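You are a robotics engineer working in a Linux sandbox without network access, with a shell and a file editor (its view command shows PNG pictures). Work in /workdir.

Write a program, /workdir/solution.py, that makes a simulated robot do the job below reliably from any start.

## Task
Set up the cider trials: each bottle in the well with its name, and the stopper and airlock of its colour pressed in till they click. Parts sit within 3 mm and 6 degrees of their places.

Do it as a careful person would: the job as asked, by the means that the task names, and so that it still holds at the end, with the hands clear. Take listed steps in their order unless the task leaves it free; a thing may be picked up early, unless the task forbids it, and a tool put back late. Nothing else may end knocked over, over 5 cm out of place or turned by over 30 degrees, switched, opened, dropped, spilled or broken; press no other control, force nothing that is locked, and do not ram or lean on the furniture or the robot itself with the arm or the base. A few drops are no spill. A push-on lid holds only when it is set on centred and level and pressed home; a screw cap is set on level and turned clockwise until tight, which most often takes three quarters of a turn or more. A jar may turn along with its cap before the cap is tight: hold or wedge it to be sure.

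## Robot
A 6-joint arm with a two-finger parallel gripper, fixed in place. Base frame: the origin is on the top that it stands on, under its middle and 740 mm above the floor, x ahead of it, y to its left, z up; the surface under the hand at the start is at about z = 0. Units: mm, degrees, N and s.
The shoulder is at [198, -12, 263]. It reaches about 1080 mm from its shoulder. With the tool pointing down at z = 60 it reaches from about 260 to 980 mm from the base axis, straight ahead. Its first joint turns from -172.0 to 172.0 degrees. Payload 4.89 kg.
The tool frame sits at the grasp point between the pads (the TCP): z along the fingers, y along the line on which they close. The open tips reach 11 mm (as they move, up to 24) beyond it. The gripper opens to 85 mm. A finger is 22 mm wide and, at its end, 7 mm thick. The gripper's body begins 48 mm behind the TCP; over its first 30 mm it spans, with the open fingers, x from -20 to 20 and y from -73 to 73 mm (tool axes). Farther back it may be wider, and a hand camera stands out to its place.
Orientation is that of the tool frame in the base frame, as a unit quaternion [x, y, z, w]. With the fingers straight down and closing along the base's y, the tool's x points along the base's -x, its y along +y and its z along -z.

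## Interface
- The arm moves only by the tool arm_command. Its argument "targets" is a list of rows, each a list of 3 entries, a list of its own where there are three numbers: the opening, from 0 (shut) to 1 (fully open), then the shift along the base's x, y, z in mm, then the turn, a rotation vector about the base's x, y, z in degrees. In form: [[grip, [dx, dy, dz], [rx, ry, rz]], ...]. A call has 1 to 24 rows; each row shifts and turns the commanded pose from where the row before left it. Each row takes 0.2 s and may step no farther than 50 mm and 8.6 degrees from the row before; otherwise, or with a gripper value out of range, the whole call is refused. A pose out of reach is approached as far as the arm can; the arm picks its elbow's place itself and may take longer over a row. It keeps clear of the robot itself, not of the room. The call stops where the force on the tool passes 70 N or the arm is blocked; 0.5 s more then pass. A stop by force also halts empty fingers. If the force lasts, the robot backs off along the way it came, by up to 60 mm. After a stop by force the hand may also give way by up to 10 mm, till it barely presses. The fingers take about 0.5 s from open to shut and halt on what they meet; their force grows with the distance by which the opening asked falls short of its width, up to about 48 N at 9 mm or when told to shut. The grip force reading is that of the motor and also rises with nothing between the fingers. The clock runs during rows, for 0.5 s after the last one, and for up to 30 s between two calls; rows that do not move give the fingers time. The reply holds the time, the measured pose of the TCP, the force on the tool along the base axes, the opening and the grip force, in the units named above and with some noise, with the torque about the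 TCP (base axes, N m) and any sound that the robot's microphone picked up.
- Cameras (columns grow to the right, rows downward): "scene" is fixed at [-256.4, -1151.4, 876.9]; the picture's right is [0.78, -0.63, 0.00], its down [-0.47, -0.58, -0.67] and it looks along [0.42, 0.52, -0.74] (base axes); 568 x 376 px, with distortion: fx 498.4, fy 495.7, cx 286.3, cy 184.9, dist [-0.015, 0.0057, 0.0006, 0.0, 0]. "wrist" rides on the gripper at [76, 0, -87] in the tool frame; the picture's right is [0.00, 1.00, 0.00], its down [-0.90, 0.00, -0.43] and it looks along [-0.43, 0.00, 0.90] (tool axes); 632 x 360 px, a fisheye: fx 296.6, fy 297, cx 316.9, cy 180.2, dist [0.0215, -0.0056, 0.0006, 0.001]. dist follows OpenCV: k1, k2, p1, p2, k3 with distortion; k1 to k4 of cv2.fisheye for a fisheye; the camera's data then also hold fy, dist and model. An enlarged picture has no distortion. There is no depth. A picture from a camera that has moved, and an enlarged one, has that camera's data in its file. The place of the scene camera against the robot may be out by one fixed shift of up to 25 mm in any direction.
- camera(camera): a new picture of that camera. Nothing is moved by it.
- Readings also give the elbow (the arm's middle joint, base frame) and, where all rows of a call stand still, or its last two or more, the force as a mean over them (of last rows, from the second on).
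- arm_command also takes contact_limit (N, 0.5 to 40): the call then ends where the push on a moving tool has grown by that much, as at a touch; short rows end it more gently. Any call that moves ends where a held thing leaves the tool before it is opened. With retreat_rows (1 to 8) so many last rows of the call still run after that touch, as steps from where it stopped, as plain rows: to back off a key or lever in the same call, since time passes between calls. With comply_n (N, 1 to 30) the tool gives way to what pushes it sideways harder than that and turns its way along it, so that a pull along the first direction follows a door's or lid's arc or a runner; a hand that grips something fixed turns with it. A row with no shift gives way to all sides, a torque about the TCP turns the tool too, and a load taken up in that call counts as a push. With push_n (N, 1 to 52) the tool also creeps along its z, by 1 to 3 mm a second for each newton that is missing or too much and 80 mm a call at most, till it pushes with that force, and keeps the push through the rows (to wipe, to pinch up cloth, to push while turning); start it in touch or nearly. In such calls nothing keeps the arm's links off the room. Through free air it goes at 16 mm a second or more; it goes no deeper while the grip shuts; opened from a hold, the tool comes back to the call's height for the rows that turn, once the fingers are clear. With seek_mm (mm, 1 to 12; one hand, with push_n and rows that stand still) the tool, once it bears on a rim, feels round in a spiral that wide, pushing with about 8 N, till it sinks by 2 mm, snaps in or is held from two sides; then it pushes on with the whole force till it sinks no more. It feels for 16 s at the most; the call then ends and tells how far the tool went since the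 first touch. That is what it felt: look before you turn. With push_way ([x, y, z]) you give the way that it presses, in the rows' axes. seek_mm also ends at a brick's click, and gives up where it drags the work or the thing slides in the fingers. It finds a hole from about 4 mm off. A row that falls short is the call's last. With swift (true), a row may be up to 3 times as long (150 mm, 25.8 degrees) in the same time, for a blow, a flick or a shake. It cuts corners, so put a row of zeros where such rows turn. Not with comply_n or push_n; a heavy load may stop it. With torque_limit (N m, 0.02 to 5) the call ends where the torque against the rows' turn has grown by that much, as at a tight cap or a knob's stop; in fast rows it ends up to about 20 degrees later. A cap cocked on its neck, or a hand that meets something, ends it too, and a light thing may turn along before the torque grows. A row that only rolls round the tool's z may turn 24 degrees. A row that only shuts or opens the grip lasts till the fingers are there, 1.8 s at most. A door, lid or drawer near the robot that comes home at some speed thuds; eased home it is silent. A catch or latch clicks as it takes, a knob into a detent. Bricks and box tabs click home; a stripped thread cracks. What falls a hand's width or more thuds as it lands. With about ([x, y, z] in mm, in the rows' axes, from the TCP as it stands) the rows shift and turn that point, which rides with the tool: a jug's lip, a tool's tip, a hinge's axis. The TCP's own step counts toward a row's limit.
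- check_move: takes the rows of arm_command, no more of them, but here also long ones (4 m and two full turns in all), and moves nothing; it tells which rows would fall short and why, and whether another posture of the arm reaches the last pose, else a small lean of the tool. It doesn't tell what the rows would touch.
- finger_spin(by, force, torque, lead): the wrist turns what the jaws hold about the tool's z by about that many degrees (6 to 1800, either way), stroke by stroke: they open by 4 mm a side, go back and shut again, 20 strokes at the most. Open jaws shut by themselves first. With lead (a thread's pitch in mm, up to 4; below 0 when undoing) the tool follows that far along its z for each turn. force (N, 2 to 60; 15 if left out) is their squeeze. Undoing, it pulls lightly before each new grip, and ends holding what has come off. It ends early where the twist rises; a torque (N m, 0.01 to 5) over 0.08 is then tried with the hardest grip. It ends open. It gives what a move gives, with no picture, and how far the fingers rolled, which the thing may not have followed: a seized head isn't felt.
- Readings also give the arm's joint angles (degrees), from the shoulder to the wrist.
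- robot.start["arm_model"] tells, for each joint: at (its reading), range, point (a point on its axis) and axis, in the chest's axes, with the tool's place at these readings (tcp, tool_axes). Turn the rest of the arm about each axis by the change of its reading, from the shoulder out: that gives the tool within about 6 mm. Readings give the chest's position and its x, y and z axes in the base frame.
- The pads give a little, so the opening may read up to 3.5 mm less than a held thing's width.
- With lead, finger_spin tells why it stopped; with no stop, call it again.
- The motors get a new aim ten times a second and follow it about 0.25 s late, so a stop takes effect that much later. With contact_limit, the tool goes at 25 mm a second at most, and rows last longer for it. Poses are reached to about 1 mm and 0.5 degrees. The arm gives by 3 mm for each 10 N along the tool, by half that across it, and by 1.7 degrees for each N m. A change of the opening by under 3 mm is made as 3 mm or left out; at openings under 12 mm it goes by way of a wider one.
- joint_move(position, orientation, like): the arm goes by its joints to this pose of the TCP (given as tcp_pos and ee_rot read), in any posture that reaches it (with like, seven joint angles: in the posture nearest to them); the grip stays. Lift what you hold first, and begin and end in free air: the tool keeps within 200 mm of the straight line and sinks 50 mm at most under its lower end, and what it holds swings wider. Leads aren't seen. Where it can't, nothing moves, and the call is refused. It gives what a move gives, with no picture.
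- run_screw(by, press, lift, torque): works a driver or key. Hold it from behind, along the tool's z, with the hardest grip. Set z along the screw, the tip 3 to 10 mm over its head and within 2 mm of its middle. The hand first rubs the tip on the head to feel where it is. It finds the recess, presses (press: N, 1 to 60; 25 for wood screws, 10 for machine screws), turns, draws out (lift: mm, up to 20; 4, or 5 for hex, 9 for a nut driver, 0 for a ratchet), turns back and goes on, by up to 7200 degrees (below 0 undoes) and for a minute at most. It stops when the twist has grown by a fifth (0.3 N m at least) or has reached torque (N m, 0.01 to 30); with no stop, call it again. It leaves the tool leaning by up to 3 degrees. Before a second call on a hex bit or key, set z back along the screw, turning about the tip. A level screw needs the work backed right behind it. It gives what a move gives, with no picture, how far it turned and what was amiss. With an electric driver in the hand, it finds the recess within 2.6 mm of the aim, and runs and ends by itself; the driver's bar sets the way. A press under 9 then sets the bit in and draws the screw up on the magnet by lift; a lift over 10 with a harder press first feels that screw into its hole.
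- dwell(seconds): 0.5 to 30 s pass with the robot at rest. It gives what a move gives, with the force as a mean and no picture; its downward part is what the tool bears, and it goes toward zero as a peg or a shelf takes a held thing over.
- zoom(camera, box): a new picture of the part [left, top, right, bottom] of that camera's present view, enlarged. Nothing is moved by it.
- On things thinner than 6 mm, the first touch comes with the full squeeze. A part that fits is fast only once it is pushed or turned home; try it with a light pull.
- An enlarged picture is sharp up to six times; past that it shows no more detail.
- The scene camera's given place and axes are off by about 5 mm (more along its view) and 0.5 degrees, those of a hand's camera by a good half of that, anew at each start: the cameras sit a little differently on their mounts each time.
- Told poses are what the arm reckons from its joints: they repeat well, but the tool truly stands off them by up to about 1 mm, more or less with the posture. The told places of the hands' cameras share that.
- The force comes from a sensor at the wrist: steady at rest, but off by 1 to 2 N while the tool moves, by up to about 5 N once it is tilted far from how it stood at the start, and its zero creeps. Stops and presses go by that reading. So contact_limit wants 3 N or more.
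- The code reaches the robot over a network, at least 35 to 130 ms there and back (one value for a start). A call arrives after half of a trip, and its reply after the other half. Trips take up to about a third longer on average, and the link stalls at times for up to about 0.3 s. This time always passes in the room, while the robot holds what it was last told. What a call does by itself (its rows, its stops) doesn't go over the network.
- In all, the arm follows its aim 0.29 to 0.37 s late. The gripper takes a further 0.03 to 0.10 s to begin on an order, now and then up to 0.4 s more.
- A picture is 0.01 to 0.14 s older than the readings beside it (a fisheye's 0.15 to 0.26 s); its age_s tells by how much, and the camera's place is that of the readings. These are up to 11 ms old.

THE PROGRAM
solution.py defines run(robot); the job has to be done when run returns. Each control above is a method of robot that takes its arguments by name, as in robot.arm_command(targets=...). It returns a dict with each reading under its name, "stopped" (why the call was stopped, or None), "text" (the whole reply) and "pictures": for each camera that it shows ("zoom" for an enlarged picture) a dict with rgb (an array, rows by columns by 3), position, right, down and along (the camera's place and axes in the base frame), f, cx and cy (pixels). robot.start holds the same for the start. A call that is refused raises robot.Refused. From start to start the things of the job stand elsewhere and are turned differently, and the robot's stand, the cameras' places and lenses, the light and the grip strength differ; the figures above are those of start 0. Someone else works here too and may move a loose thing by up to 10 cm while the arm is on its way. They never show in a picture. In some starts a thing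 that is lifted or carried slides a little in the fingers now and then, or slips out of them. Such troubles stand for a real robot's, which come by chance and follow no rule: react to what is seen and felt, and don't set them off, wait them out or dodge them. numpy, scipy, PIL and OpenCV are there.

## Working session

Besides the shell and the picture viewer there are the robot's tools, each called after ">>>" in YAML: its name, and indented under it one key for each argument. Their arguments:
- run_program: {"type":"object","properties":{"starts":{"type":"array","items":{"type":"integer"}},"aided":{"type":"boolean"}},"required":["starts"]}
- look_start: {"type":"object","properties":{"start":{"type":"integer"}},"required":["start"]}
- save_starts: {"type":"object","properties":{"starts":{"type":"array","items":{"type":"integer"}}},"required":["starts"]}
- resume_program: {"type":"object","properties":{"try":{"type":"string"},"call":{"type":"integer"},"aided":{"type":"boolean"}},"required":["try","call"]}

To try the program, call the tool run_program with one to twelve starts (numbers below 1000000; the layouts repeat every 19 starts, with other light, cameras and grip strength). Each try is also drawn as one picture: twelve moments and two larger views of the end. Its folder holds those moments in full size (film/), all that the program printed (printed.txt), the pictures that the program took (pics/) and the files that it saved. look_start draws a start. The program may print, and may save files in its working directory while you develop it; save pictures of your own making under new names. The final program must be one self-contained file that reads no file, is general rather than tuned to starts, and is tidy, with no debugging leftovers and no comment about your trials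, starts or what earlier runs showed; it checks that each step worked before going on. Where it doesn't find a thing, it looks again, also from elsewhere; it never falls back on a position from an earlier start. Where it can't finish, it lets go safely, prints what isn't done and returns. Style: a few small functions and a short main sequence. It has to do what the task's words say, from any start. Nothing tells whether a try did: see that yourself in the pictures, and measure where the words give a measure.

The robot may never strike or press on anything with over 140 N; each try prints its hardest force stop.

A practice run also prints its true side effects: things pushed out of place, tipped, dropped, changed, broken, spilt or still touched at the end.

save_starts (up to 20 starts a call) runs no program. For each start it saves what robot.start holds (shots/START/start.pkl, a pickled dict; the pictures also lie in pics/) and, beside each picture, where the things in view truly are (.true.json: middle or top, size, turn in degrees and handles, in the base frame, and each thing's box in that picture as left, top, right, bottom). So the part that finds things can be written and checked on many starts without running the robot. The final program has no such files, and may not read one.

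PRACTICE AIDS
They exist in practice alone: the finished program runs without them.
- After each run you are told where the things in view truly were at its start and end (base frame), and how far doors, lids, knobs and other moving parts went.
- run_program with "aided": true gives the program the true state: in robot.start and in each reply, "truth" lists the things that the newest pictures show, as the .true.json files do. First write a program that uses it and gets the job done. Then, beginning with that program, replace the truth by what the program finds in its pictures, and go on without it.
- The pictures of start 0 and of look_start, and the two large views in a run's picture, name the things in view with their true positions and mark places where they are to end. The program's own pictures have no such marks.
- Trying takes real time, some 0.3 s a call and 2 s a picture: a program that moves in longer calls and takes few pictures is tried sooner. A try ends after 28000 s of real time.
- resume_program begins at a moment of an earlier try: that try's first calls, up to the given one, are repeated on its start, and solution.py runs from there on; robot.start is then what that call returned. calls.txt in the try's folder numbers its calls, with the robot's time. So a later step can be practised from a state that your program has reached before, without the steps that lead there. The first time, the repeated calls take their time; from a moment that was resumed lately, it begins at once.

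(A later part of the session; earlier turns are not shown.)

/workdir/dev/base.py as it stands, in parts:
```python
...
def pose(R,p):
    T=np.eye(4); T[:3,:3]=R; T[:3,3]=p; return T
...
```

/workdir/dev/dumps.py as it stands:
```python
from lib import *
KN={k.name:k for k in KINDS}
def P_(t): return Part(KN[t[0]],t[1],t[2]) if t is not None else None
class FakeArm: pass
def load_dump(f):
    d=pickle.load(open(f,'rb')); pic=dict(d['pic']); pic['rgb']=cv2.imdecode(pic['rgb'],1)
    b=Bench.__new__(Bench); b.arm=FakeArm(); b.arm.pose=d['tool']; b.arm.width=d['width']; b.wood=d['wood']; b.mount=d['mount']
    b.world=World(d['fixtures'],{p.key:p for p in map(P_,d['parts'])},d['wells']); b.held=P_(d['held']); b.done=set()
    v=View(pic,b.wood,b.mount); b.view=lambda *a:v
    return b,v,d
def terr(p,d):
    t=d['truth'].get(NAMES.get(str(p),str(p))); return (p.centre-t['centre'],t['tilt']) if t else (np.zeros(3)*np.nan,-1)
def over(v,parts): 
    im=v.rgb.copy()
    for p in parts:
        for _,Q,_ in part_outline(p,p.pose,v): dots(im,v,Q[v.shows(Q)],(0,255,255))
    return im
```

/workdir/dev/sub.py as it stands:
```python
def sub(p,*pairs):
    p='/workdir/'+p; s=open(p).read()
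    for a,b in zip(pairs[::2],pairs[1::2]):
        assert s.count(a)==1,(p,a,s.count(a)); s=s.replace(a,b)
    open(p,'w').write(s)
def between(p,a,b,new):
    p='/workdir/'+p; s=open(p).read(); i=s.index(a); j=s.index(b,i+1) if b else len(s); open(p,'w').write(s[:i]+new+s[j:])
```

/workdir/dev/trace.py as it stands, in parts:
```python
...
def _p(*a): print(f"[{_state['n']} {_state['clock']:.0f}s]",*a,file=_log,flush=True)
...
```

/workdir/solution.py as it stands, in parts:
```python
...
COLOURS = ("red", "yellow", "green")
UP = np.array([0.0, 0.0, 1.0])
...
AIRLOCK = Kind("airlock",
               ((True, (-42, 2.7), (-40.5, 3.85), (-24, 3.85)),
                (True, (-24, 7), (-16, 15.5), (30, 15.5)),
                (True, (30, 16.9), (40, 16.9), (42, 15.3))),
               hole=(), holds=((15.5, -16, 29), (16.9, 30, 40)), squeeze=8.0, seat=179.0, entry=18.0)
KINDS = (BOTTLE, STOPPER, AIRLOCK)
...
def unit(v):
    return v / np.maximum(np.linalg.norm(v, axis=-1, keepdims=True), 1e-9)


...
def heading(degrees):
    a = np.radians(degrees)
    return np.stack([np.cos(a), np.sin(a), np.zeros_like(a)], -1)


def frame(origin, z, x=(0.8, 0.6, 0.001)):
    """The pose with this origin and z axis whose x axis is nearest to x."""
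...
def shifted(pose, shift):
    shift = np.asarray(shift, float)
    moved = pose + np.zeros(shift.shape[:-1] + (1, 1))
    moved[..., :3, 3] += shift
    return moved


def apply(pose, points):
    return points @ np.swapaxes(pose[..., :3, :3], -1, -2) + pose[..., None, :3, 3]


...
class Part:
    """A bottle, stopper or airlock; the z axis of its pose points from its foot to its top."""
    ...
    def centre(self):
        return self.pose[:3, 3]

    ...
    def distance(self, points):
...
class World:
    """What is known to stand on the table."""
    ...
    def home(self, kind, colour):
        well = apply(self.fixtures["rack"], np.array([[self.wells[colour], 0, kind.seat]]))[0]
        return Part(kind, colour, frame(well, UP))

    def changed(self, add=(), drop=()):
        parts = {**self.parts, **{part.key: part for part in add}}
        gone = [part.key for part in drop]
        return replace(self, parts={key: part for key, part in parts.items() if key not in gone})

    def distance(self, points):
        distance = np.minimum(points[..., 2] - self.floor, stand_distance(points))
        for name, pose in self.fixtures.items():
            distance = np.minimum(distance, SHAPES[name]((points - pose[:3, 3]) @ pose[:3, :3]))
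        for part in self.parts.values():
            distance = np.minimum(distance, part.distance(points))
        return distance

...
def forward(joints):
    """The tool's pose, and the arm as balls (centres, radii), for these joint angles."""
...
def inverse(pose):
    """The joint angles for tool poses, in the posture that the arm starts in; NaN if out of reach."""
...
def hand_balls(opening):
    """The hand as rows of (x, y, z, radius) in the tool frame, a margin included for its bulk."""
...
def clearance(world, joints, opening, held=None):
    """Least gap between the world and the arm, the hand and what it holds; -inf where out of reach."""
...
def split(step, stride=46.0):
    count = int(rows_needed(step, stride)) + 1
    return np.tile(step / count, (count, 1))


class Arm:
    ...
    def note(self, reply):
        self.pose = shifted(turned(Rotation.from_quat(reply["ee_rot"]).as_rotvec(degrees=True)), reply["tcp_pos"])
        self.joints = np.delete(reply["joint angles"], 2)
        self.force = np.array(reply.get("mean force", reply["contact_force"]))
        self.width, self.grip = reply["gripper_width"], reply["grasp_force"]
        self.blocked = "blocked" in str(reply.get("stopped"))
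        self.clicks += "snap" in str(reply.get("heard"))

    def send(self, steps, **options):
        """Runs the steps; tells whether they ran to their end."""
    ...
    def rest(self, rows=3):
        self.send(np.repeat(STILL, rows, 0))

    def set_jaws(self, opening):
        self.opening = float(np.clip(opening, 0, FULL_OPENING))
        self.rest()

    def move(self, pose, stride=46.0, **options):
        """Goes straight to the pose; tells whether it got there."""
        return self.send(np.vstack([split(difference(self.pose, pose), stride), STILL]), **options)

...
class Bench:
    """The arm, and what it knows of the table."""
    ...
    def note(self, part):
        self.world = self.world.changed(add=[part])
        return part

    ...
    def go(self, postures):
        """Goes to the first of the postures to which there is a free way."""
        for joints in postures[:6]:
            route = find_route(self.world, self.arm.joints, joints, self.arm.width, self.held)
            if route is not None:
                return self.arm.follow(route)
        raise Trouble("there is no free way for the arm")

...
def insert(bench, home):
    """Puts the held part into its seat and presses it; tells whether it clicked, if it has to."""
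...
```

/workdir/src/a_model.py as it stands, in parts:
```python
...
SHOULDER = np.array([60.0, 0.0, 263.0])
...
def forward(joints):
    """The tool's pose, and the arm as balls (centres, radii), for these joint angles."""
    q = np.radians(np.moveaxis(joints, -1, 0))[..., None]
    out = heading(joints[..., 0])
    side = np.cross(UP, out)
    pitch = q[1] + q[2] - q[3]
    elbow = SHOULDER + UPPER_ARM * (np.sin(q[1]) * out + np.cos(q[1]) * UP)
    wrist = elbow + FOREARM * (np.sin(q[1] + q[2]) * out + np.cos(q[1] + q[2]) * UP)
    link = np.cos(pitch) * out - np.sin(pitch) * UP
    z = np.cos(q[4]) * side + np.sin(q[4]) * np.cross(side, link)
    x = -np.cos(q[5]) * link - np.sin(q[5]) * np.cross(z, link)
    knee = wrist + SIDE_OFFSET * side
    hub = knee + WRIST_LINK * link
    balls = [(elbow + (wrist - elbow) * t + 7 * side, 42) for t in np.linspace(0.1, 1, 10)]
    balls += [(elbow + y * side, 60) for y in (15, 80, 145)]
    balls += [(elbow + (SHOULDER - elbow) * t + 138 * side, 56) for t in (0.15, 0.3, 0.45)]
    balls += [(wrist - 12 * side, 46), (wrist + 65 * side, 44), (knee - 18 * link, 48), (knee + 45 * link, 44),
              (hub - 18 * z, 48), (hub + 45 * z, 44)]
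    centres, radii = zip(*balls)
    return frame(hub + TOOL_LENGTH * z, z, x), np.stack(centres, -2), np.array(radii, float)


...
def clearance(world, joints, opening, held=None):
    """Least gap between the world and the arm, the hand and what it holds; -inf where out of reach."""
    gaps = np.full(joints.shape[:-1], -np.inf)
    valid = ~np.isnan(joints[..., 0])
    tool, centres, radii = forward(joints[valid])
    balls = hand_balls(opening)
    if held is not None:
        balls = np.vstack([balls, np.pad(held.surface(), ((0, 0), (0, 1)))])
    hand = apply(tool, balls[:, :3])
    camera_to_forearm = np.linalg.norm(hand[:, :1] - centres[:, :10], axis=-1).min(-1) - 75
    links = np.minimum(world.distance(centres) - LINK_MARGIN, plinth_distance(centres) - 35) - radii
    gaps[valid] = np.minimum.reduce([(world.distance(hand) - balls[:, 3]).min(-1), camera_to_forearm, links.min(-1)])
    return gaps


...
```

```bash
cd /workdir && export PYTHONPATH=dev:$PYTHONPATH OPENBLAS_NUM_THREADS=1 && cat dev/mk.sh; cat dev/e6.py | head -30; tail -2 runs/019_start1/calls.txt; cat > /tmp/gen.py <<'E'
from dumps import *
b,v,d=load_dump('runs/019_start1/d306_sight.pkl'); W=b.world
W=W.changed(add=[W.home(k,c) for k in KINDS for c in COLOURS])
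rng=np.random.default_rng(1); post=np.array([255,-589,221.])
N=400000
pos=np.c_[rng.uniform(-50,560,N),rng.uniform(-900,-300,N),rng.uniform(40,260,N)]
z=unit(np.c_[rng.normal(size=(N,2))*.7,-np.ones(N)])
Q=inverse(frame(pos,z,heading(rng.uniform(0,360,N)))); Q=Q[~np.isnan(Q[:,0])]
T,C,R=forward(Q); A=W.parts[AIRLOCK,'green']
out=[]
for i,n in ((6,1),(8,1),(9,2),(16,4),(17,2),(18,3),(19,3),(20,3),(21,2)):
    g=A.distance(C[:,i])-R[i]; hz=np.hypot(*(C[:,i]-post)[:,:2].T)
    idx=np.flatnonzero((abs(g-38)<5)&(hz<45)); got=0
    for j in idx:
        way=inverse(shifted(T[j],-np.outer(np.arange(0,70,5),UP)))
        if np.isnan(way).any(): continue
        t,c,r=forward(way); G=W.distance(c)-r; GA=A.distance(c)-r
        hb=hand_balls(40); H=(W.distance(apply(t,hb[:,:3]))-hb[:,3]).min(1)
        k=np.argmax(GA[:,i]<-4)
        Go=W.changed(drop=[A]).distance(c)-r
        if k and H[:k+1].min()>10 and G[0].min()>32 and Go[:k+1].min()>12 and np.argmin(GA[k])==i and clearance(W,Q[j][None],40)[0]>2:
            out.append((i,Q[j].round(2).tolist())); got+=1
            if got==n: break
    print(i,len(idx),got)
open('dev/e7.py','w').write(f'''
PROBES={out}
FX={ {k:v.round(3).tolist() for k,v in W.fixtures.items()} }
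WL={ {k:float(v) for k,v in W.wells.items()} }
def run(robot):
    np.set_printoptions(precision=0,suppress=True,linewidth=200)
    b=Bench(robot); W=World({{k:np.array(v) for k,v in FX.items()}},{{}},WL); W=b.world=W.changed(add=[W.home(k,c) for k in KINDS for c in COLOURS]); a=b.arm
    A=Part(AIRLOCK,'green',frame(np.array([255,-589,179.]),UP))
    a.set_jaws(40)
    for i,q in PROBES:
        try: b.go([np.array(q)])
        except Trouble as e: print(i,e); continue
        top=a.pose
        for _ in range(40):
            r=robot.arm_command(targets=[[40/85,[0,0,-2.5],[0,0,0]]]); a.note(r)
            t,c,rad=forward(a.joints); g=A.distance(c)-rad
            hit='leant' in r['text'] or r['stopped']
            if hit or g.min()<-6: break
        out=heading(a.joints[0]); side=np.cross(UP,out); rel=np.array([255,-589,221.])-c[i]
        print(i,'gap',g.min().round(1),g.argmin(),'rel out/side/z',np.array([rel@out,rel@side,rel[2]]),'q',a.joints,[l[:70] for l in r['text'].split('\\n') if 'leant' in l],r['stopped'],r['contact_force'])
        a.move(top,20)
''')
E
python3 /tmp/gen.py && cat src/[a-g]_*.py dev/e7.py > solution.py
```

```text
#!/bin/bash
cd /workdir
if [ "$1" = final ]; then cat src/[a-z]_*.py > solution.py; else cat src/[a-z]_*.py dev/trace.py > solution.py; fi
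python3 -m py_compile solution.py && wc -l solution.py

def run(robot):
    import pickle
    bench = Bench(robot); arm=bench.arm
    scene = View(bench.arm.robot.camera(camera="scene")["pictures"]["scene"])
    axis = scene.told[:3, 2]
    rack, _ = find_fixture("rack", [scene], scene.eye - axis * scene.eye[2] / axis[2], 400, 14)
    bench.world = World({"rack": rack, "leaflet": find_fixture("leaflet", [scene], rack[:3, 3], 500, 20)[0]}, {}, {})
    pics=[]
    for eye,along in (((-150,-150,450),(0,1,0.25)),((150,-150,450),(0,1,0.25)),((-50,-200,550),(-0.3,1,0.6)),((0,-150,500),(0.7,1,0.3))):
        e=apply(rack,np.array([eye],float))[0]; a=unit(rack[:3,:3]@np.array(along,float))
        best=[]
        for roll in range(0,360,30):
          for d in grid((0,-80,80),(0,-80,-160),(0,80)):
            cam=frame(e+rack[:3,:3]@d,a,rack[:3,0])@turned((0,0,roll))
            q=inverse(cam@np.linalg.inv(CAMERA))
            if not np.isnan(q[0]): best.append((min(roll%180,180-roll%180)+np.abs(d).sum()*.3,q))
        best.sort(key=lambda t:t[0])
        print(len(best))
        try: bench.go([q for _,q in best])
        except Trouble as t: print(t); continue
        p=robot.camera(camera="wrist")["pictures"]["wrist"]; pics.append(p)
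        cv2.imwrite(f'room{len(pics)}.png',p['rgb'][:,:,::-1])
    pickle.dump((rack,pics),open('room.pkl','wb'))
305 547.1 s zoom
306 547.4 s zoom
6 258 1
8 392 1
9 436 2
16 435 4
17 551 2
18 507 3
19 452 0
20 440 3
21 510 0
```

>>> resume_program:
  try: "019_start1"
  call: 306

```text
start 1: the program ran to its end; ended at 877 s after 280 calls; force stops 0; side effects: none; picture: runs/020_start1/film.png
truly, at the start (base frame, mm): sweet cider bottle middle [379.0, -359.0, 68.0], turned 102.0 degrees; dry cider bottle middle [426.0, -263.0, 68.0], turned 77.0 degrees; perry bottle middle [138.0, -613.0, 68.0], turned 138.0 degrees; red stopper middle [222.0, -668.0, 13.0], turned -153.0 degrees; red airlock middle [363.0, -436.0, 16.0], turned 116.0 degrees; yellow stopper middle [192.0, -921.0, 13.0], turned 152.0 degrees; yellow airlock middle [135.0, -511.0, 16.0], turned 34.0 degrees; green stopper middle [376.0, -686.0, 13.0], turned 79.0 degrees; green airlock middle [124.0, -786.0, 16.0], turned -135.0 degrees; airlock board middle [235.0, -765.0, 13.0], turned -90.0 degrees; leaflet middle [528.0, -727.0, 133.0], turned -88.0 degrees
truly, at the end (base frame, mm): sweet cider bottle middle [256.0, -409.0, 76.0], turned -53.0 degrees; dry cider bottle middle [256.0, -499.0, 76.0], turned 115.0 degrees; perry bottle middle [255.0, -589.0, 76.0], turned 12.0 degrees; red airlock middle [256.0, -409.0, 179.0], turned 74.0 degrees; yellow stopper middle [256.0, -499.0, 142.0], turned 31.0 degrees; yellow airlock middle [256.0, -499.0, 179.0], turned -154.0 degrees; green stopper middle [255.0, -589.0, 142.0], turned -28.0 degrees; green airlock middle [255.0, -589.0, 179.0], turned -150.0 degrees; airlock board middle [235.0, -765.0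, 13.0], turned -90.0 degrees
6 gap -3.6 6 rel out/side/z [-23.  22. -35.] q [-74.  72.  48. 145. 122. -49.] ['the forearm leant on something, up to 16 N'] None [1.3, -0.1, 4.1]
8 gap 18.6 16 rel out/side/z [-36.  -7. -58.] q [ -72.   59.   65.  167.  105. -103.] ['the forearm leant on something, up to 5 N'] None [0.5, 0.6, 3.4]
9 gap 19.5 9 rel out/side/z [-33.  24. -56.] q [-74.  54.  74. 166.  90.  31.] ['the forearm leant on something, up to 15 N'] None [0.2, 1.0, 2.3]
9 gap 19.8 16 rel out/side/z [-23.   9. -62.] q [-73.  52.  76. 184. 110. -91.] ['the forearm leant on something, up to 14 N'] None [1.0, 0.6, 4.3]
16 gap 15.6 16 rel out/side/z [ -6. -14. -62.] q [-69.  50.  80. 179. 101. -64.] ['the forearm leant on something, up to 17 N'] None [0.5, 0.8, 3.2]
16 gap 19.4 16 rel out/side/z [  7.   1. -65.] q [-71.  48.  83. 166. 100.   5.] ['the forearm leant on something, up to 7 N'] None [1.0, 0.6, 2.7]
16 gap 20.2 16 rel out/side/z [  8.  24. -65.] q [-73.  48.  83. 136. 114. 127.] ['the forearm leant on something, up to 7 N'] None [0.8, -0.4, 3.0]
16 gap 22.7 16 rel out/side/z [ 17.  28. -66.] q [-73.  47.  85. 184.  98.  69.] ['the forearm leant on something, up to 6 N'] None [-0.1, 0.7, 3.3]
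17 gap 3.0 17 rel out/side/z [  1.   0. -47.] q [-78.  50.  82. 155. 105.  47.] ['the forearm leant on something, up to 6 N'] None [1.1, 0.1, 2.8]
17 gap 1.7 17 rel out/side/z [ 12.   2. -46.] q [ -78.   50.   84.  145.   91. -143.] ['the forearm leant on something, up to 9 N'] None [0.1, 0.4, 1.2]
18 gap -3.7 18 rel out/side/z [ -4.   0. -44.] q [-84.  51.  80. 157. 122. -62.] ['the forearm leant on something, up to 23 N'] None [2.0, -0.8, 4.0]
18 gap -7.1 18 rel out/side/z [-15.  19. -40.] q [-86.  53.  78. 134. 119. -17.] [] None [1.6, -0.6, 3.0]
18 gap -6.9 18 rel out/side/z [ 11.  -4. -41.] q [-84.  50.  83. 157. 125.  15.] ['the forearm leant on something, up to 8 N'] None [1.9, -0.5, 3.8]
20 gap -6.4 20 rel out/side/z [-31.  31. -31.] q [-88.  42. 100. 120. 135. -51.] [] None [1.8, -0.6, 2.8]
20 gap 0.8 20 rel out/side/z [-28. -18. -46.] q [ -81.   39.   93.   87.   50. -121.] ['the wrist leant on something, up to 8 N'] None [-2.0, 2.2, -4.7]
20 gap -7.2 20 rel out/side/z [-19.  26. -37.] q [-88.  38.  98.  94. 138.  19.] [] None [1.4, -0.2, 1.9]
```

```bash
cd /workdir && export PYTHONPATH=dev:$PYTHONPATH OPENBLAS_NUM_THREADS=1 && cp /tmp/src_019/a_model.py src/a_model.py && python3 - <<'E'
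from sub import *
between('src/a_model.py','    balls = [(elbow + (wrist - elbow)','    centres, radii = zip','''    balls = [(elbow + (wrist - elbow) * t + 7 * side, 42) for t in np.linspace(0.1, 0.9, 9)] + [(wrist, 68)]
    balls += [(elbow + y * side, 72) for y in (15, 80, 145)]
    balls += [(elbow + (SHOULDER - elbow) * t + 138 * side, 56) for t in (0.15, 0.3, 0.45)]
    balls += [(wrist + 65 * side, 47), (knee - 18 * link, 48), (knee + 45 * link, 46),
              (hub - 18 * z, 50), (hub + 45 * z, 46)]
''')
sub('src/a_model.py','np.linalg.norm(hand[:, :1] - centres[:, :10], axis=-1).min(-1) - 75','(np.linalg.norm(hand[:, :1] - centres, axis=-1) - radii)[:, :10].min(-1) - 33')
E
(time python3 dev/t_mc.py none 1 1 > /tmp/mc_none_new.txt); grep -c ok /tmp/mc_none_new.txt; grep -v "\['home[0-9]*'\]" /tmp/mc_none_new.txt; python3 - <<'E'
import re
def L(f): return {tuple(l.split()[1:4]):l for l in open(f)}
a,b=L('/tmp/mc_none_old.txt'),L('/tmp/mc_none_new.txt')
for k in a:
    x,y=[sum(map(int,re.findall(r"[a-z](\d+)'",l))) for l in (a[k],b[k])]
    if abs(x-y)>5: print(b[k].strip(),x)
E
```

```text
160
ok   0 0 5 red stopper t62 [175.  24.  13.] ['up33', 'home37'] 6s
ok   3 0 3 green stopper t61 [190. -84.  13.] ['up32', 'home31'] 9s
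FAIL 2 0 7 yellow airlock t0 [94.  0. 49.] [] 10s
ok   10 0 7 yellow airlock t94 [158. -19.  25.] ['aside43', 'home33'] 4s
ok   13 0 3 green stopper t158 [198.   8.  17.] ['aside43', 'up39', 'home31'] 12s
ok   16 0 3 green stopper t64 [172.  23.  13.] ['up35', 'home31'] 5s
FAIL 18 0 7 yellow airlock t53 [-2. -5. 36.] [] 7s
ok   1 0 8 red airlock t90 [-64. 108.  16.] ['home40'] 1s 31
ok   6 0 1 yellow bottle t0 [ -66. -241.   67.] ['home37'] 3s 31
ok   8 0 8 red airlock t89 [ 40. 109.  16.] ['home39'] 1s 33
ok   10 0 3 green stopper t0 [  21. -189.   13.] ['home46'] 2s 37
ok   10 0 4 yellow stopper t0 [ 153. -224.   14.] ['home44'] 2s 38
ok   13 0 7 yellow airlock t89 [ -43. -138.   17.] ['home45'] 1s 38
ok   17 0 8 red airlock t89 [ 68. 148.  15.] ['home60'] 1s 42
real	3m42.864s
user	6m44.973s
sys	0m6.573s
```

```bash
cd /workdir && cat > dev/stress.py <<'E'


# ---- development: deliberate mishaps, to practise the recoveries
_hover=hover; _mis={'dropped':set(),'weak':set(),'retry':True}
def hover(bench,target):
    rng=_mis['rng']; kind=target.kind
    if target.centre[2]>70 and kind not in _mis['dropped'] and rng.random()<.6:
        _mis['dropped'].add(kind); arm=bench.arm; send=arm.send
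        def cut(steps,**o):
            n=max(int(len(steps)*rng.choice([rng.uniform(.05,.9),1.0],p=[.7,.3])),1); send(steps[:n]); arm.set_jaws(arm.width+12); arm.rest(8); _p('MISHAP dropped',target,n,len(steps),arm.pose[:3,3]); return False
        arm.send=cut
        try: return _hover(bench,target)
        finally: del arm.send
    return _hover(bench,target)
_press=press
def press(arm):
    if len(_mis['weak'])<2 and arm.width>12 and _mis['rng'].random()<.4:
        _mis['weak'].add(_state['n']); _p('MISHAP no press'); return
    _press(arm)
_run2=run
def run(robot):
    _mis['rng']=np.random.default_rng(int(abs(sum(robot.start['tcp_pos']))*10))
    _run2(robot)
E
cat src/[a-g]_*.py dev/trace.py dev/stress.py > solution.py && python3 -m py_compile solution.py; cat dev/summ.py
```

```text
import sys,re,glob
for f in sorted(sum([glob.glob(f'/workdir/runs/{a}/trace.txt') for a in sys.argv[1:]],[])):
    L=open(f).read().split('\n'); print('==',f.split('/')[-2],'snaps',sum('snap' in l and 'cmd' in l for l in L),'Fsnap',[round(float(re.search(r'F \[.*?, .*?, (.*?)\]',l).group(1))) for l in L if ' snap' in l and 'cmd' in l])
    for l in L:
        m=re.search(r'sup(\d\.\d+)',l); e=re.search(r'err\[(.*?)\]',l); bad=False
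        if e: bad=max(abs(float(x)) for x in e.group(1).split())>4.5
        fp=re.search(r'find_part \w+ \w+ (\d\.\d+)',l)
        h=re.search(r'held \[(.*?)\]',l)
        if (re.search(r'leant|out of reach|TROUBLE.*|seek_mm|blocked|thud|done=False|NONE|ASIDE|has_moved.*True|press_from|Traceback|Error|enter False|insert False',l) and not re.search(r'(install|insert) TROUBLE',l)) or (m and float(m.group(1))<.5 and 'has_moved' not in l) or bad or (fp and float(fp.group(1))<.55) or (h and max(abs(float(x)) for x in h.group(1).split())>4):
            print('  ',l.replace("'push_n': 14, 'seek_mm': 5, 'push_way': [0, 0, -1]",'SEEK').replace('the tool went since the first touch','went').replace('stopped in row 3: it sank and bears again, or is held from two sides','SANK')[:170])
```

>>> run_program:
  starts: [2,4,13,16]
  aided: true

```text
start 2: the program crashed; ended at 483 s after 384 calls; force stops 0; side effects: none; picture: runs/021_start2/film.png
truly, at the start (base frame, mm): sweet cider bottle middle [342.0, -202.0, 68.0], turned -107.0 degrees; dry cider bottle middle [347.0, -393.0, 68.0], turned 9.0 degrees; perry bottle middle [107.0, -399.0, 68.0], turned -124.0 degrees; red stopper middle [368.0, -471.0, 13.0], turned -19.0 degrees; red airlock middle [81.0, -557.0, 16.0], turned -126.0 degrees; yellow stopper middle [111.0, -473.0, 13.0], turned -33.0 degrees; yellow airlock middle [205.0, -494.0, 50.0], turned 160.0 degrees; green stopper middle [46.0, -703.0, 13.0], turned -42.0 degrees; green airlock middle [295.0, -682.0, 16.0], turned -147.0 degrees; leaflet middle [472.0, -752.0, 133.0], turned -91.0 degrees; airlock board middle [185.0, -665.0, 13.0], turned -90.0 degrees
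truly, at the end (base frame, mm): sweet cider bottle middle [342.0, -202.0, 68.0], turned -107.0 degrees; dry cider bottle middle [338.0, -562.0, 28.0], turned 141.0 degrees; perry bottle middle [107.0, -399.0, 68.0], turned -124.0 degrees; red stopper middle [368.0, -471.0, 13.0], turned -19.0 degrees; red airlock middle [81.0, -557.0, 16.0], turned -126.0 degrees; yellow stopper middle [111.0, -473.0, 13.0], turned -33.0 degrees; yellow airlock middle [346.0, -640.0, 16.0], turned 118.0 degrees; green stopper middle [46.0, -703.0, 13.0], turned -42.0 degrees; green airlock middle [331.0, -782.0, 16.0], turned -92.0 degrees; airlock board middle [185.0, -665.0, 13.0], turned -90.0 degrees; leaflet middle [473.0, -753.0, 133.0], turned -91.0 degrees
ile "solution.py", line 894, in set_jaws
    self.rest()
    ~~~~~~~~~^^
  File "solution.py", line 890, in rest
    self.send(np.repeat(STILL, rows, 0))
    ~~~~~~~~~^^^^^^^^^^^^^^^^^^^^^^^^^^^
  File "solution.py", line 1624, in cut
    n=max(int(len(steps)*rng.choice([rng.uniform(.05,.9),1.0],p=[.7,.3])),1); send(steps[:n]); arm.set_jaws(arm.width+12); arm.rest(8); _p('MISHAP dropped',target,n,len(steps),arm.pose[:3,3]); return False
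                                                                                               ~~~~~~~~~~~~^^^^^^^^^^^^^^
  File "solution.py", line 894, in set_jaws
    self.rest()
    ~~~~~~~~~^^
  File "solution.py", line 890, in rest
    self.send(np.repeat(STILL, rows, 0))
    ~~~~~~~~~^^^^^^^^^^^^^^^^^^^^^^^^^^^
  File "solution.py", line 1624, in cut
    n=max(int(len(steps)*rng.choice([rng.uniform(.05,.9),1.0],p=[.7,.3])),1); send(steps[:n]); arm.set_jaws(arm.width+12); arm.rest(8); _p('MISHAP dropped',target,n,len(steps),arm.pose[:3,3]); return False
                                                                              ~~~~^^^^^^^^^^^
  File "solution.py", line 883, in send
    reply = self.robot.arm_command(targets=rows[first:first + 24], **options)
  File "solution.py", line 1547, in f
    r=getattr(s._r,k)(**kw); _state['n']+=1; _state['clock']=r.get('clock',_state['clock'])
    ~~~~~~~~~^^^^^^^^^^^^^^^^^^^^^^^^^^^^^^^^^^^^^^^^^^^^^^^^^^^^^^^^^^^^^^^^^^^^^^^^^^^^^^^^^^^^
    for chunk in iterable:
                 ^^^^^^^^
    yield from _iterencode_dict(o, _current_indent_level)
    yield from chunks
    yield from chunks
    chunks = _iterencode_list(value, _current_indent_level)
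RecursionError: maximum recursion depth exceeded

start 4: the program crashed; ended at 448 s after 360 calls; force stops 0; side effects: none; picture: runs/021_start4/film.png
truly, at the start (base frame, mm): sweet cider bottle middle [318.0, -265.0, 68.0], turned 5.0 degrees; dry cider bottle middle [211.0, -149.0, 68.0], turned -170.0 degrees; perry bottle middle [208.0, -317.0, 68.0], turned 137.0 degrees; red stopper middle [316.0, -531.0, 13.0], turned -48.0 degrees; red airlock middle [355.0, -853.0, 16.0], turned -52.0 degrees; yellow stopper middle [97.0, -868.0, 13.0], turned -159.0 degrees; yellow airlock middle [385.0, -537.0, 16.0], turned 89.0 degrees; green stopper middle [112.0, -514.0, 13.0], turned 80.0 degrees; green airlock middle [243.0, -896.0, 18.0], turned -153.0 degrees
truly, at the end (base frame, mm): sweet cider bottle middle [318.0, -265.0, 68.0], turned 5.0 degrees; dry cider bottle middle [211.0, -149.0, 68.0], turned -170.0 degrees; perry bottle middle [200.0, -231.0, 28.0], turned 60.0 degrees; red stopper middle [316.0, -531.0, 13.0], turned -48.0 degrees; red airlock middle [355.0, -853.0, 16.0], turned -52.0 degrees; yellow stopper middle [97.0, -868.0, 13.0], turned -159.0 degrees; yellow airlock middle [385.0, -537.0, 16.0], turned 89.0 degrees; green stopper middle [112.0, -514.0, 13.0], turned 80.0 degrees; green airlock middle [243.0, -896.0, 18.0], turned -153.0 degrees; airlock board middle [245.0, -781.0, 13.0], turned -92.0 degrees
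ile "solution.py", line 894, in set_jaws
    self.rest()
    ~~~~~~~~~^^
  File "solution.py", line 890, in rest
    self.send(np.repeat(STILL, rows, 0))
    ~~~~~~~~~^^^^^^^^^^^^^^^^^^^^^^^^^^^
  File "solution.py", line 1624, in cut
    n=max(int(len(steps)*rng.choice([rng.uniform(.05,.9),1.0],p=[.7,.3])),1); send(steps[:n]); arm.set_jaws(arm.width+12); arm.rest(8); _p('MISHAP dropped',target,n,len(steps),arm.pose[:3,3]); return False
                                                                                               ~~~~~~~~~~~~^^^^^^^^^^^^^^
  File "solution.py", line 894, in set_jaws
    self.rest()
    ~~~~~~~~~^^
  File "solution.py", line 890, in rest
    self.send(np.repeat(STILL, rows, 0))
    ~~~~~~~~~^^^^^^^^^^^^^^^^^^^^^^^^^^^
  File "solution.py", line 1624, in cut
    n=max(int(len(steps)*rng.choice([rng.uniform(.05,.9),1.0],p=[.7,.3])),1); send(steps[:n]); arm.set_jaws(arm.width+12); arm.rest(8); _p('MISHAP dropped',target,n,len(steps),arm.pose[:3,3]); return False
                                                                              ~~~~^^^^^^^^^^^
  File "solution.py", line 883, in send
    reply = self.robot.arm_command(targets=rows[first:first + 24], **options)
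  File "solution.py", line 1547, in f
    r=getattr(s._r,k)(**kw); _state['n']+=1; _state['clock']=r.get('clock',_state['clock'])
    ~~~~~~~~~^^^^^^^^^^^^^^^^^^^^^^^^^^^^^^^^^^^^^^^^^^^^^^^^^^^^^^^^^^^^^^^^^^^^^^^^^^^^^^^^^^^^
    for chunk in iterable:
                 ^^^^^^^^
    yield from _iterencode_dict(o, _current_indent_level)
    yield from chunks
    yield from chunks
    chunks = _iterencode_list(value, _current_indent_level)
RecursionError: maximum recursion depth exceeded

start 13: the program crashed; ended at 420 s after 358 calls; force stops 0; side effects: none; picture: runs/021_start13/film.png
truly, at the start (base frame, mm): sweet cider bottle middle [411.0, -382.0, 68.0], turned -106.0 degrees; dry cider bottle middle [124.0, -301.0, 68.0], turned -25.0 degrees; perry bottle middle [408.0, -474.0, 68.0], turned -100.0 degrees; red stopper middle [305.0, -676.0, 13.0], turned -52.0 degrees; red airlock middle [391.0, -567.0, 16.0], turned 142.0 degrees; yellow stopper middle [61.0, -745.0, 13.0], turned 83.0 degrees; yellow airlock middle [117.0, -407.0, 16.0], turned -162.0 degrees; green stopper middle [261.0, -646.0, 17.0], turned 110.0 degrees; green airlock middle [80.0, -655.0, 16.0], turned -34.0 degrees; airlock board middle [205.0, -731.0, 13.0], turned -99.0 degrees
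truly, at the end (base frame, mm): sweet cider bottle middle [411.0, -381.0, 68.0], turned -107.0 degrees; dry cider bottle middle [124.0, -301.0, 68.0], turned -25.0 degrees; perry bottle middle [358.0, -410.0, 28.0], turned 179.0 degrees; red stopper middle [305.0, -676.0, 13.0], turned -52.0 degrees; red airlock middle [391.0, -567.0, 16.0], turned 142.0 degrees; yellow stopper middle [61.0, -745.0, 13.0], turned 83.0 degrees; yellow airlock middle [117.0, -407.0, 16.0], turned -162.0 degrees; green stopper middle [261.0, -646.0, 17.0], turned 110.0 degrees; green airlock middle [80.0, -655.0, 16.0], turned -34.0 degrees; leaflet middle [516.0, -746.0, 133.0], turned -95.0 degrees; airlock board middle [205.0, -731.0, 13.0], turned -99.0 degrees
ile "solution.py", line 894, in set_jaws
    self.rest()
    ~~~~~~~~~^^
  File "solution.py", line 890, in rest
    self.send(np.repeat(STILL, rows, 0))
    ~~~~~~~~~^^^^^^^^^^^^^^^^^^^^^^^^^^^
  File "solution.py", line 1624, in cut
    n=max(int(len(steps)*rng.choice([rng.uniform(.05,.9),1.0],p=[.7,.3])),1); send(steps[:n]); arm.set_jaws(arm.width+12); arm.rest(8); _p('MISHAP dropped',target,n,len(steps),arm.pose[:3,3]); return False
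                                                                                               ~~~~~~~~~~~~^^^^^^^^^^^^^^
  File "solution.py", line 894, in set_jaws
    self.rest()
    ~~~~~~~~~^^
  File "solution.py", line 890, in rest
    self.send(np.repeat(STILL, rows, 0))
    ~~~~~~~~~^^^^^^^^^^^^^^^^^^^^^^^^^^^
  File "solution.py", line 1624, in cut
    n=max(int(len(steps)*rng.choice([rng.uniform(.05,.9),1.0],p=[.7,.3])),1); send(steps[:n]); arm.set_jaws(arm.width+12); arm.rest(8); _p('MISHAP dropped',target,n,len(steps),arm.pose[:3,3]); return False
                                                                              ~~~~^^^^^^^^^^^
  File "solution.py", line 883, in send
    reply = self.robot.arm_command(targets=rows[first:first + 24], **options)
  File "solution.py", line 1547, in f
    r=getattr(s._r,k)(**kw); _state['n']+=1; _state['clock']=r.get('clock',_state['clock'])
    ~~~~~~~~~^^^^^^^^^^^^^^^^^^^^^^^^^^^^^^^^^^^^^^^^^^^^^^^^^^^^^^^^^^^^^^^^^^^^^^^^^^^^^^^^^^^^
    for chunk in iterable:
                 ^^^^^^^^
    yield from _iterencode_dict(o, _current_indent_level)
    yield from chunks
    yield from chunks
    chunks = _iterencode_list(value, _current_indent_level)
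RecursionError: maximum recursion depth exceeded

start 16: the program crashed; ended at 523 s after 384 calls; force stops 0; side effects: none; picture: runs/021_start16/film.png
truly, at the start (base frame, mm): sweet cider bottle middle [384.0, 35.0, 68.0], turned -123.0 degrees; dry cider bottle middle [193.0, -234.0, 68.0], turned 5.0 degrees; perry bottle middle [343.0, -380.0, 68.0], turned 2.0 degrees; red stopper middle [544.0, -164.0, 13.0], turned 137.0 degrees; red airlock middle [738.0, -445.0, 16.0], turned -130.0 degrees; yellow stopper middle [534.0, -104.0, 13.0], turned 21.0 degrees; yellow airlock middle [683.0, -370.0, 16.0], turned 34.0 degrees; green stopper middle [601.0, -349.0, 12.0], turned 2.0 degrees; green airlock middle [618.0, -538.0, 16.0], turned -42.0 degrees
truly, at the end (base frame, mm): sweet cider bottle middle [384.0, 35.0, 68.0], turned -123.0 degrees; dry cider bottle middle [382.0, -167.0, 64.0], turned -163.0 degrees; perry bottle middle [528.0, -307.0, 76.0], turned -126.0 degrees; red stopper middle [544.0, -164.0, 13.0], turned 137.0 degrees; red airlock middle [738.0, -445.0, 16.0], turned -130.0 degrees; yellow stopper middle [534.0, -104.0, 13.0], turned 21.0 degrees; yellow airlock middle [683.0, -370.0, 16.0], turned 34.0 degrees; green stopper middle [601.0, -349.0, 12.0], turned 2.0 degrees; green airlock middle [618.0, -538.0, 16.0], turned -42.0 degrees; airlock board middle [651.0, -452.0, 13.0], turned -42.0 degrees
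ile "solution.py", line 894, in set_jaws
    self.rest()
    ~~~~~~~~~^^
  File "solution.py", line 890, in rest
    self.send(np.repeat(STILL, rows, 0))
    ~~~~~~~~~^^^^^^^^^^^^^^^^^^^^^^^^^^^
  File "solution.py", line 1624, in cut
    n=max(int(len(steps)*rng.choice([rng.uniform(.05,.9),1.0],p=[.7,.3])),1); send(steps[:n]); arm.set_jaws(arm.width+12); arm.rest(8); _p('MISHAP dropped',target,n,len(steps),arm.pose[:3,3]); return False
                                                                                               ~~~~~~~~~~~~^^^^^^^^^^^^^^
  File "solution.py", line 894, in set_jaws
    self.rest()
    ~~~~~~~~~^^
  File "solution.py", line 890, in rest
    self.send(np.repeat(STILL, rows, 0))
    ~~~~~~~~~^^^^^^^^^^^^^^^^^^^^^^^^^^^
  File "solution.py", line 1624, in cut
    n=max(int(len(steps)*rng.choice([rng.uniform(.05,.9),1.0],p=[.7,.3])),1); send(steps[:n]); arm.set_jaws(arm.width+12); arm.rest(8); _p('MISHAP dropped',target,n,len(steps),arm.pose[:3,3]); return False
                                                                              ~~~~^^^^^^^^^^^
  File "solution.py", line 883, in send
    reply = self.robot.arm_command(targets=rows[first:first + 24], **options)
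  File "solution.py", line 1547, in f
    r=getattr(s._r,k)(**kw); _state['n']+=1; _state['clock']=r.get('clock',_state['clock'])
    ~~~~~~~~~^^^^^^^^^^^^^^^^^^^^^^^^^^^^^^^^^^^^^^^^^^^^^^^^^^^^^^^^^^^^^^^^^^^^^^^^^^^^^^^^^^^^
    for chunk in iterable:
                 ^^^^^^^^
    yield from _iterencode_dict(o, _current_indent_level)
    yield from chunks
    yield from chunks
    chunks = _iterencode_list(value, _current_indent_level)
RecursionError: maximum recursion depth exceeded
```

```bash
cd /workdir && python3 - <<'E'
import sys; sys.path.insert(0,'dev')
from sub import *
sub('dev/stress.py',"            n=max(","            del arm.send; n=max(","        try: return _hover(bench,target)\n        finally: del arm.send\n","        try: return _hover(bench,target)\n        finally: arm.__dict__.pop('send',None)\n")
sub('dev/summ.py',"leant|out of reach","MISHAP|stands_in|shove|leant|out of reach")
E
cat src/[a-g]_*.py dev/trace.py dev/stress.py > solution.py && python3 -m py_compile solution.py; tail -24 solution.py
```

```text
    print('calls',_state['n'],'clock',_state['clock'],'cpu',round(_tm.process_time()))


# ---- development: deliberate mishaps, to practise the recoveries
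_hover=hover; _mis={'dropped':set(),'weak':set(),'retry':True}
def hover(bench,target):
    rng=_mis['rng']; kind=target.kind
    if target.centre[2]>70 and kind not in _mis['dropped'] and rng.random()<.6:
        _mis['dropped'].add(kind); arm=bench.arm; send=arm.send
        def cut(steps,**o):
            del arm.send; n=max(int(len(steps)*rng.choice([rng.uniform(.05,.9),1.0],p=[.7,.3])),1); send(steps[:n]); arm.set_jaws(arm.width+12); arm.rest(8); _p('MISHAP dropped',target,n,len(steps),arm.pose[:3,3]); return False
        arm.send=cut
        try: return _hover(bench,target)
        finally: arm.__dict__.pop('send',None)
    return _hover(bench,target)
_press=press
def press(arm):
    if len(_mis['weak'])<2 and arm.width>12 and _mis['rng'].random()<.4:
        _mis['weak'].add(_state['n']); _p('MISHAP no press'); return
    _press(arm)
_run2=run
def run(robot):
    _mis['rng']=np.random.default_rng(int(abs(sum(robot.start['tcp_pos']))*10))
    _run2(robot)
```

>>> run_program:
  starts: [2,4,13,16]
  aided: true

```text
start 2: the program ran to its end; ended at 1410 s after 657 calls; force stops 0; side effects: trial bottle2 broken; picture: runs/022_start2/film.png
truly, at the start (base frame, mm): sweet cider bottle middle [342.0, -202.0, 68.0], turned -107.0 degrees; dry cider bottle middle [347.0, -393.0, 68.0], turned 9.0 degrees; perry bottle middle [107.0, -399.0, 68.0], turned -124.0 degrees; red stopper middle [368.0, -471.0, 13.0], turned -19.0 degrees; red airlock middle [81.0, -557.0, 16.0], turned -126.0 degrees; yellow stopper middle [111.0, -473.0, 13.0], turned -33.0 degrees; yellow airlock middle [205.0, -494.0, 50.0], turned 160.0 degrees; green stopper middle [46.0, -703.0, 13.0], turned -42.0 degrees; green airlock middle [295.0, -682.0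, 16.0], turned -147.0 degrees; leaflet middle [472.0, -752.0, 133.0], turned -91.0 degrees; airlock board middle [185.0, -665.0, 13.0], turned -90.0 degrees
truly, at the end (base frame, mm): sweet cider bottle middle [204.0, -310.0, 76.0], turned -161.0 degrees; dry cider bottle middle [205.0, -399.0, 76.0], turned -114.0 degrees; perry bottle middle [-715.0, 16943.0, -60737.0], turned -149.0 degrees; red stopper middle [204.0, -310.0, 142.0], turned -122.0 degrees; red airlock middle [204.0, -310.0, 179.0], turned -33.0 degrees; yellow stopper middle [205.0, -399.0, 142.0], turned -46.0 degrees; yellow airlock middle [205.0, -399.0, 179.0], turned -42.0 degrees; green stopper middle [46.0, -703.0, 13.0], turned -42.0 degrees; green airlock middle [295.0, -682.0, 16.0], turned -147.0 degrees
yellow bottle: it didn't come up with the hand
red bottle: the arm was stopped on its way
green bottle: it didn't come up with the hand
green bottle: it was not found
green bottle: it was not found
green bottle: it was not found
green bottle: it was not found
green bottle: it was not found
green bottle: it was not found
green bottle: it was not found
yellow stopper: the arm was stopped on its way
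yellow stopper: it didn't come up with the hand
yellow airlock: the arm was stopped on its way
red airlock: it doesn't go in
yellow airlock: it was not found
Not done: the green bottle is not home.
Not done: the green stopper is not home.
Not done: the green airlock is not home.
calls 657 clock 1409.3 cpu 458

start 4: the program ran to its end; ended at 731 s after 384 calls; force stops 0; side effects: none; picture: runs/022_start4/film.png
truly, at the start (base frame, mm): sweet cider bottle middle [318.0, -265.0, 68.0], turned 5.0 degrees; dry cider bottle middle [211.0, -149.0, 68.0], turned -170.0 degrees; perry bottle middle [208.0, -317.0, 68.0], turned 137.0 degrees; red stopper middle [316.0, -531.0, 13.0], turned -48.0 degrees; red airlock middle [355.0, -853.0, 16.0], turned -52.0 degrees; yellow stopper middle [97.0, -868.0, 13.0], turned -159.0 degrees; yellow airlock middle [385.0, -537.0, 16.0], turned 89.0 degrees; green stopper middle [112.0, -514.0, 13.0], turned 80.0 degrees; green airlock middle [243.0, -896.0, 18.0], turned -153.0 degrees
truly, at the end (base frame, mm): sweet cider bottle middle [254.0, -410.0, 76.0], turned 32.0 degrees; dry cider bottle middle [256.0, -499.0, 76.0], turned -164.0 degrees; perry bottle middle [254.0, -591.0, 76.0], turned 150.0 degrees; red stopper middle [254.0, -410.0, 142.0], turned 90.0 degrees; red airlock middle [254.0, -410.0, 179.0], turned -60.0 degrees; yellow stopper middle [256.0, -499.0, 142.0], turned 134.0 degrees; yellow airlock middle [256.0, -499.0, 179.0], turned 11.0 degrees; green stopper middle [254.0, -591.0, 142.0], turned 44.0 degrees; green airlock middle [254.0, -591.0, 179.0], turned -106.0 degrees
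green bottle: the arm was stopped on its way
green stopper: the arm was stopped on its way
green airlock: the arm was stopped on its way
yellow airlock: it is no longer where it was
calls 384 clock 730.8 cpu 119

start 13: the program ran to its end; ended at 771 s after 425 calls; force stops 0; side effects: none; picture: runs/022_start13/film.png
truly, at the start (base frame, mm): sweet cider bottle middle [411.0, -382.0, 68.0], turned -106.0 degrees; dry cider bottle middle [124.0, -301.0, 68.0], turned -25.0 degrees; perry bottle middle [408.0, -474.0, 68.0], turned -100.0 degrees; red stopper middle [305.0, -676.0, 13.0], turned -52.0 degrees; red airlock middle [391.0, -567.0, 16.0], turned 142.0 degrees; yellow stopper middle [61.0, -745.0, 13.0], turned 83.0 degrees; yellow airlock middle [117.0, -407.0, 16.0], turned -162.0 degrees; green stopper middle [261.0, -646.0, 17.0], turned 110.0 degrees; green airlock middle [80.0, -655.0, 16.0], turned -34.0 degrees; airlock board middle [205.0, -731.0, 13.0], turned -99.0 degrees
truly, at the end (base frame, mm): sweet cider bottle middle [255.0, -359.0, 76.0], turned -24.0 degrees; dry cider bottle middle [255.0, -449.0, 76.0], turned 45.0 degrees; perry bottle middle [255.0, -540.0, 76.0], turned 110.0 degrees; red stopper middle [255.0, -359.0, 142.0], turned -55.0 degrees; red airlock middle [255.0, -359.0, 179.0], turned -144.0 degrees; yellow stopper middle [255.0, -449.0, 142.0], turned -115.0 degrees; yellow airlock middle [255.0, -449.0, 179.0], turned -131.0 degrees; green stopper middle [255.0, -540.0, 142.0], turned -37.0 degrees; green airlock middle [255.0, -540.0, 179.0], turned -177.0 degrees
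green bottle: the arm was stopped on its way
yellow stopper: it didn't come up with the hand
yellow stopper: the arm was stopped on its way
green airlock: the arm was stopped on its way
yellow airlock: it is no longer where it was
calls 425 clock 770.5 cpu 149

start 16: the program ran to its end; ended at 867 s after 441 calls; force stops 0; side effects: none; picture: runs/022_start16/film.png
truly, at the start (base frame, mm): sweet cider bottle middle [384.0, 35.0, 68.0], turned -123.0 degrees; dry cider bottle middle [193.0, -234.0, 68.0], turned 5.0 degrees; perry bottle middle [343.0, -380.0, 68.0], turned 2.0 degrees; red stopper middle [544.0, -164.0, 13.0], turned 137.0 degrees; red airlock middle [738.0, -445.0, 16.0], turned -130.0 degrees; yellow stopper middle [534.0, -104.0, 13.0], turned 21.0 degrees; yellow airlock middle [683.0, -370.0, 16.0], turned 34.0 degrees; green stopper middle [601.0, -349.0, 12.0], turned 2.0 degrees; green airlock middle [618.0, -538.0, 16.0], turned -42.0 degrees
truly, at the end (base frame, mm): sweet cider bottle middle [401.0, -180.0, 76.0], turned 59.0 degrees; dry cider bottle middle [464.0, -244.0, 76.0], turned -43.0 degrees; perry bottle middle [528.0, -307.0, 76.0], turned -132.0 degrees; red stopper middle [401.0, -180.0, 142.0], turned -175.0 degrees; red airlock middle [401.0, -180.0, 179.0], turned -53.0 degrees; yellow stopper middle [464.0, -244.0, 142.0], turned -173.0 degrees; yellow airlock middle [464.0, -244.0, 179.0], turned 22.0 degrees; green stopper middle [528.0, -307.0, 142.0], turned 42.0 degrees; green airlock middle [528.0, -307.0, 179.0], turned -58.0 degrees
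yellow bottle: the arm was stopped on its way
yellow bottle: the arm was stopped on its way
green airlock: the arm was stopped on its way
red airlock: there is no room for the hand there
calls 441 clock 866.3 cpu 160
```

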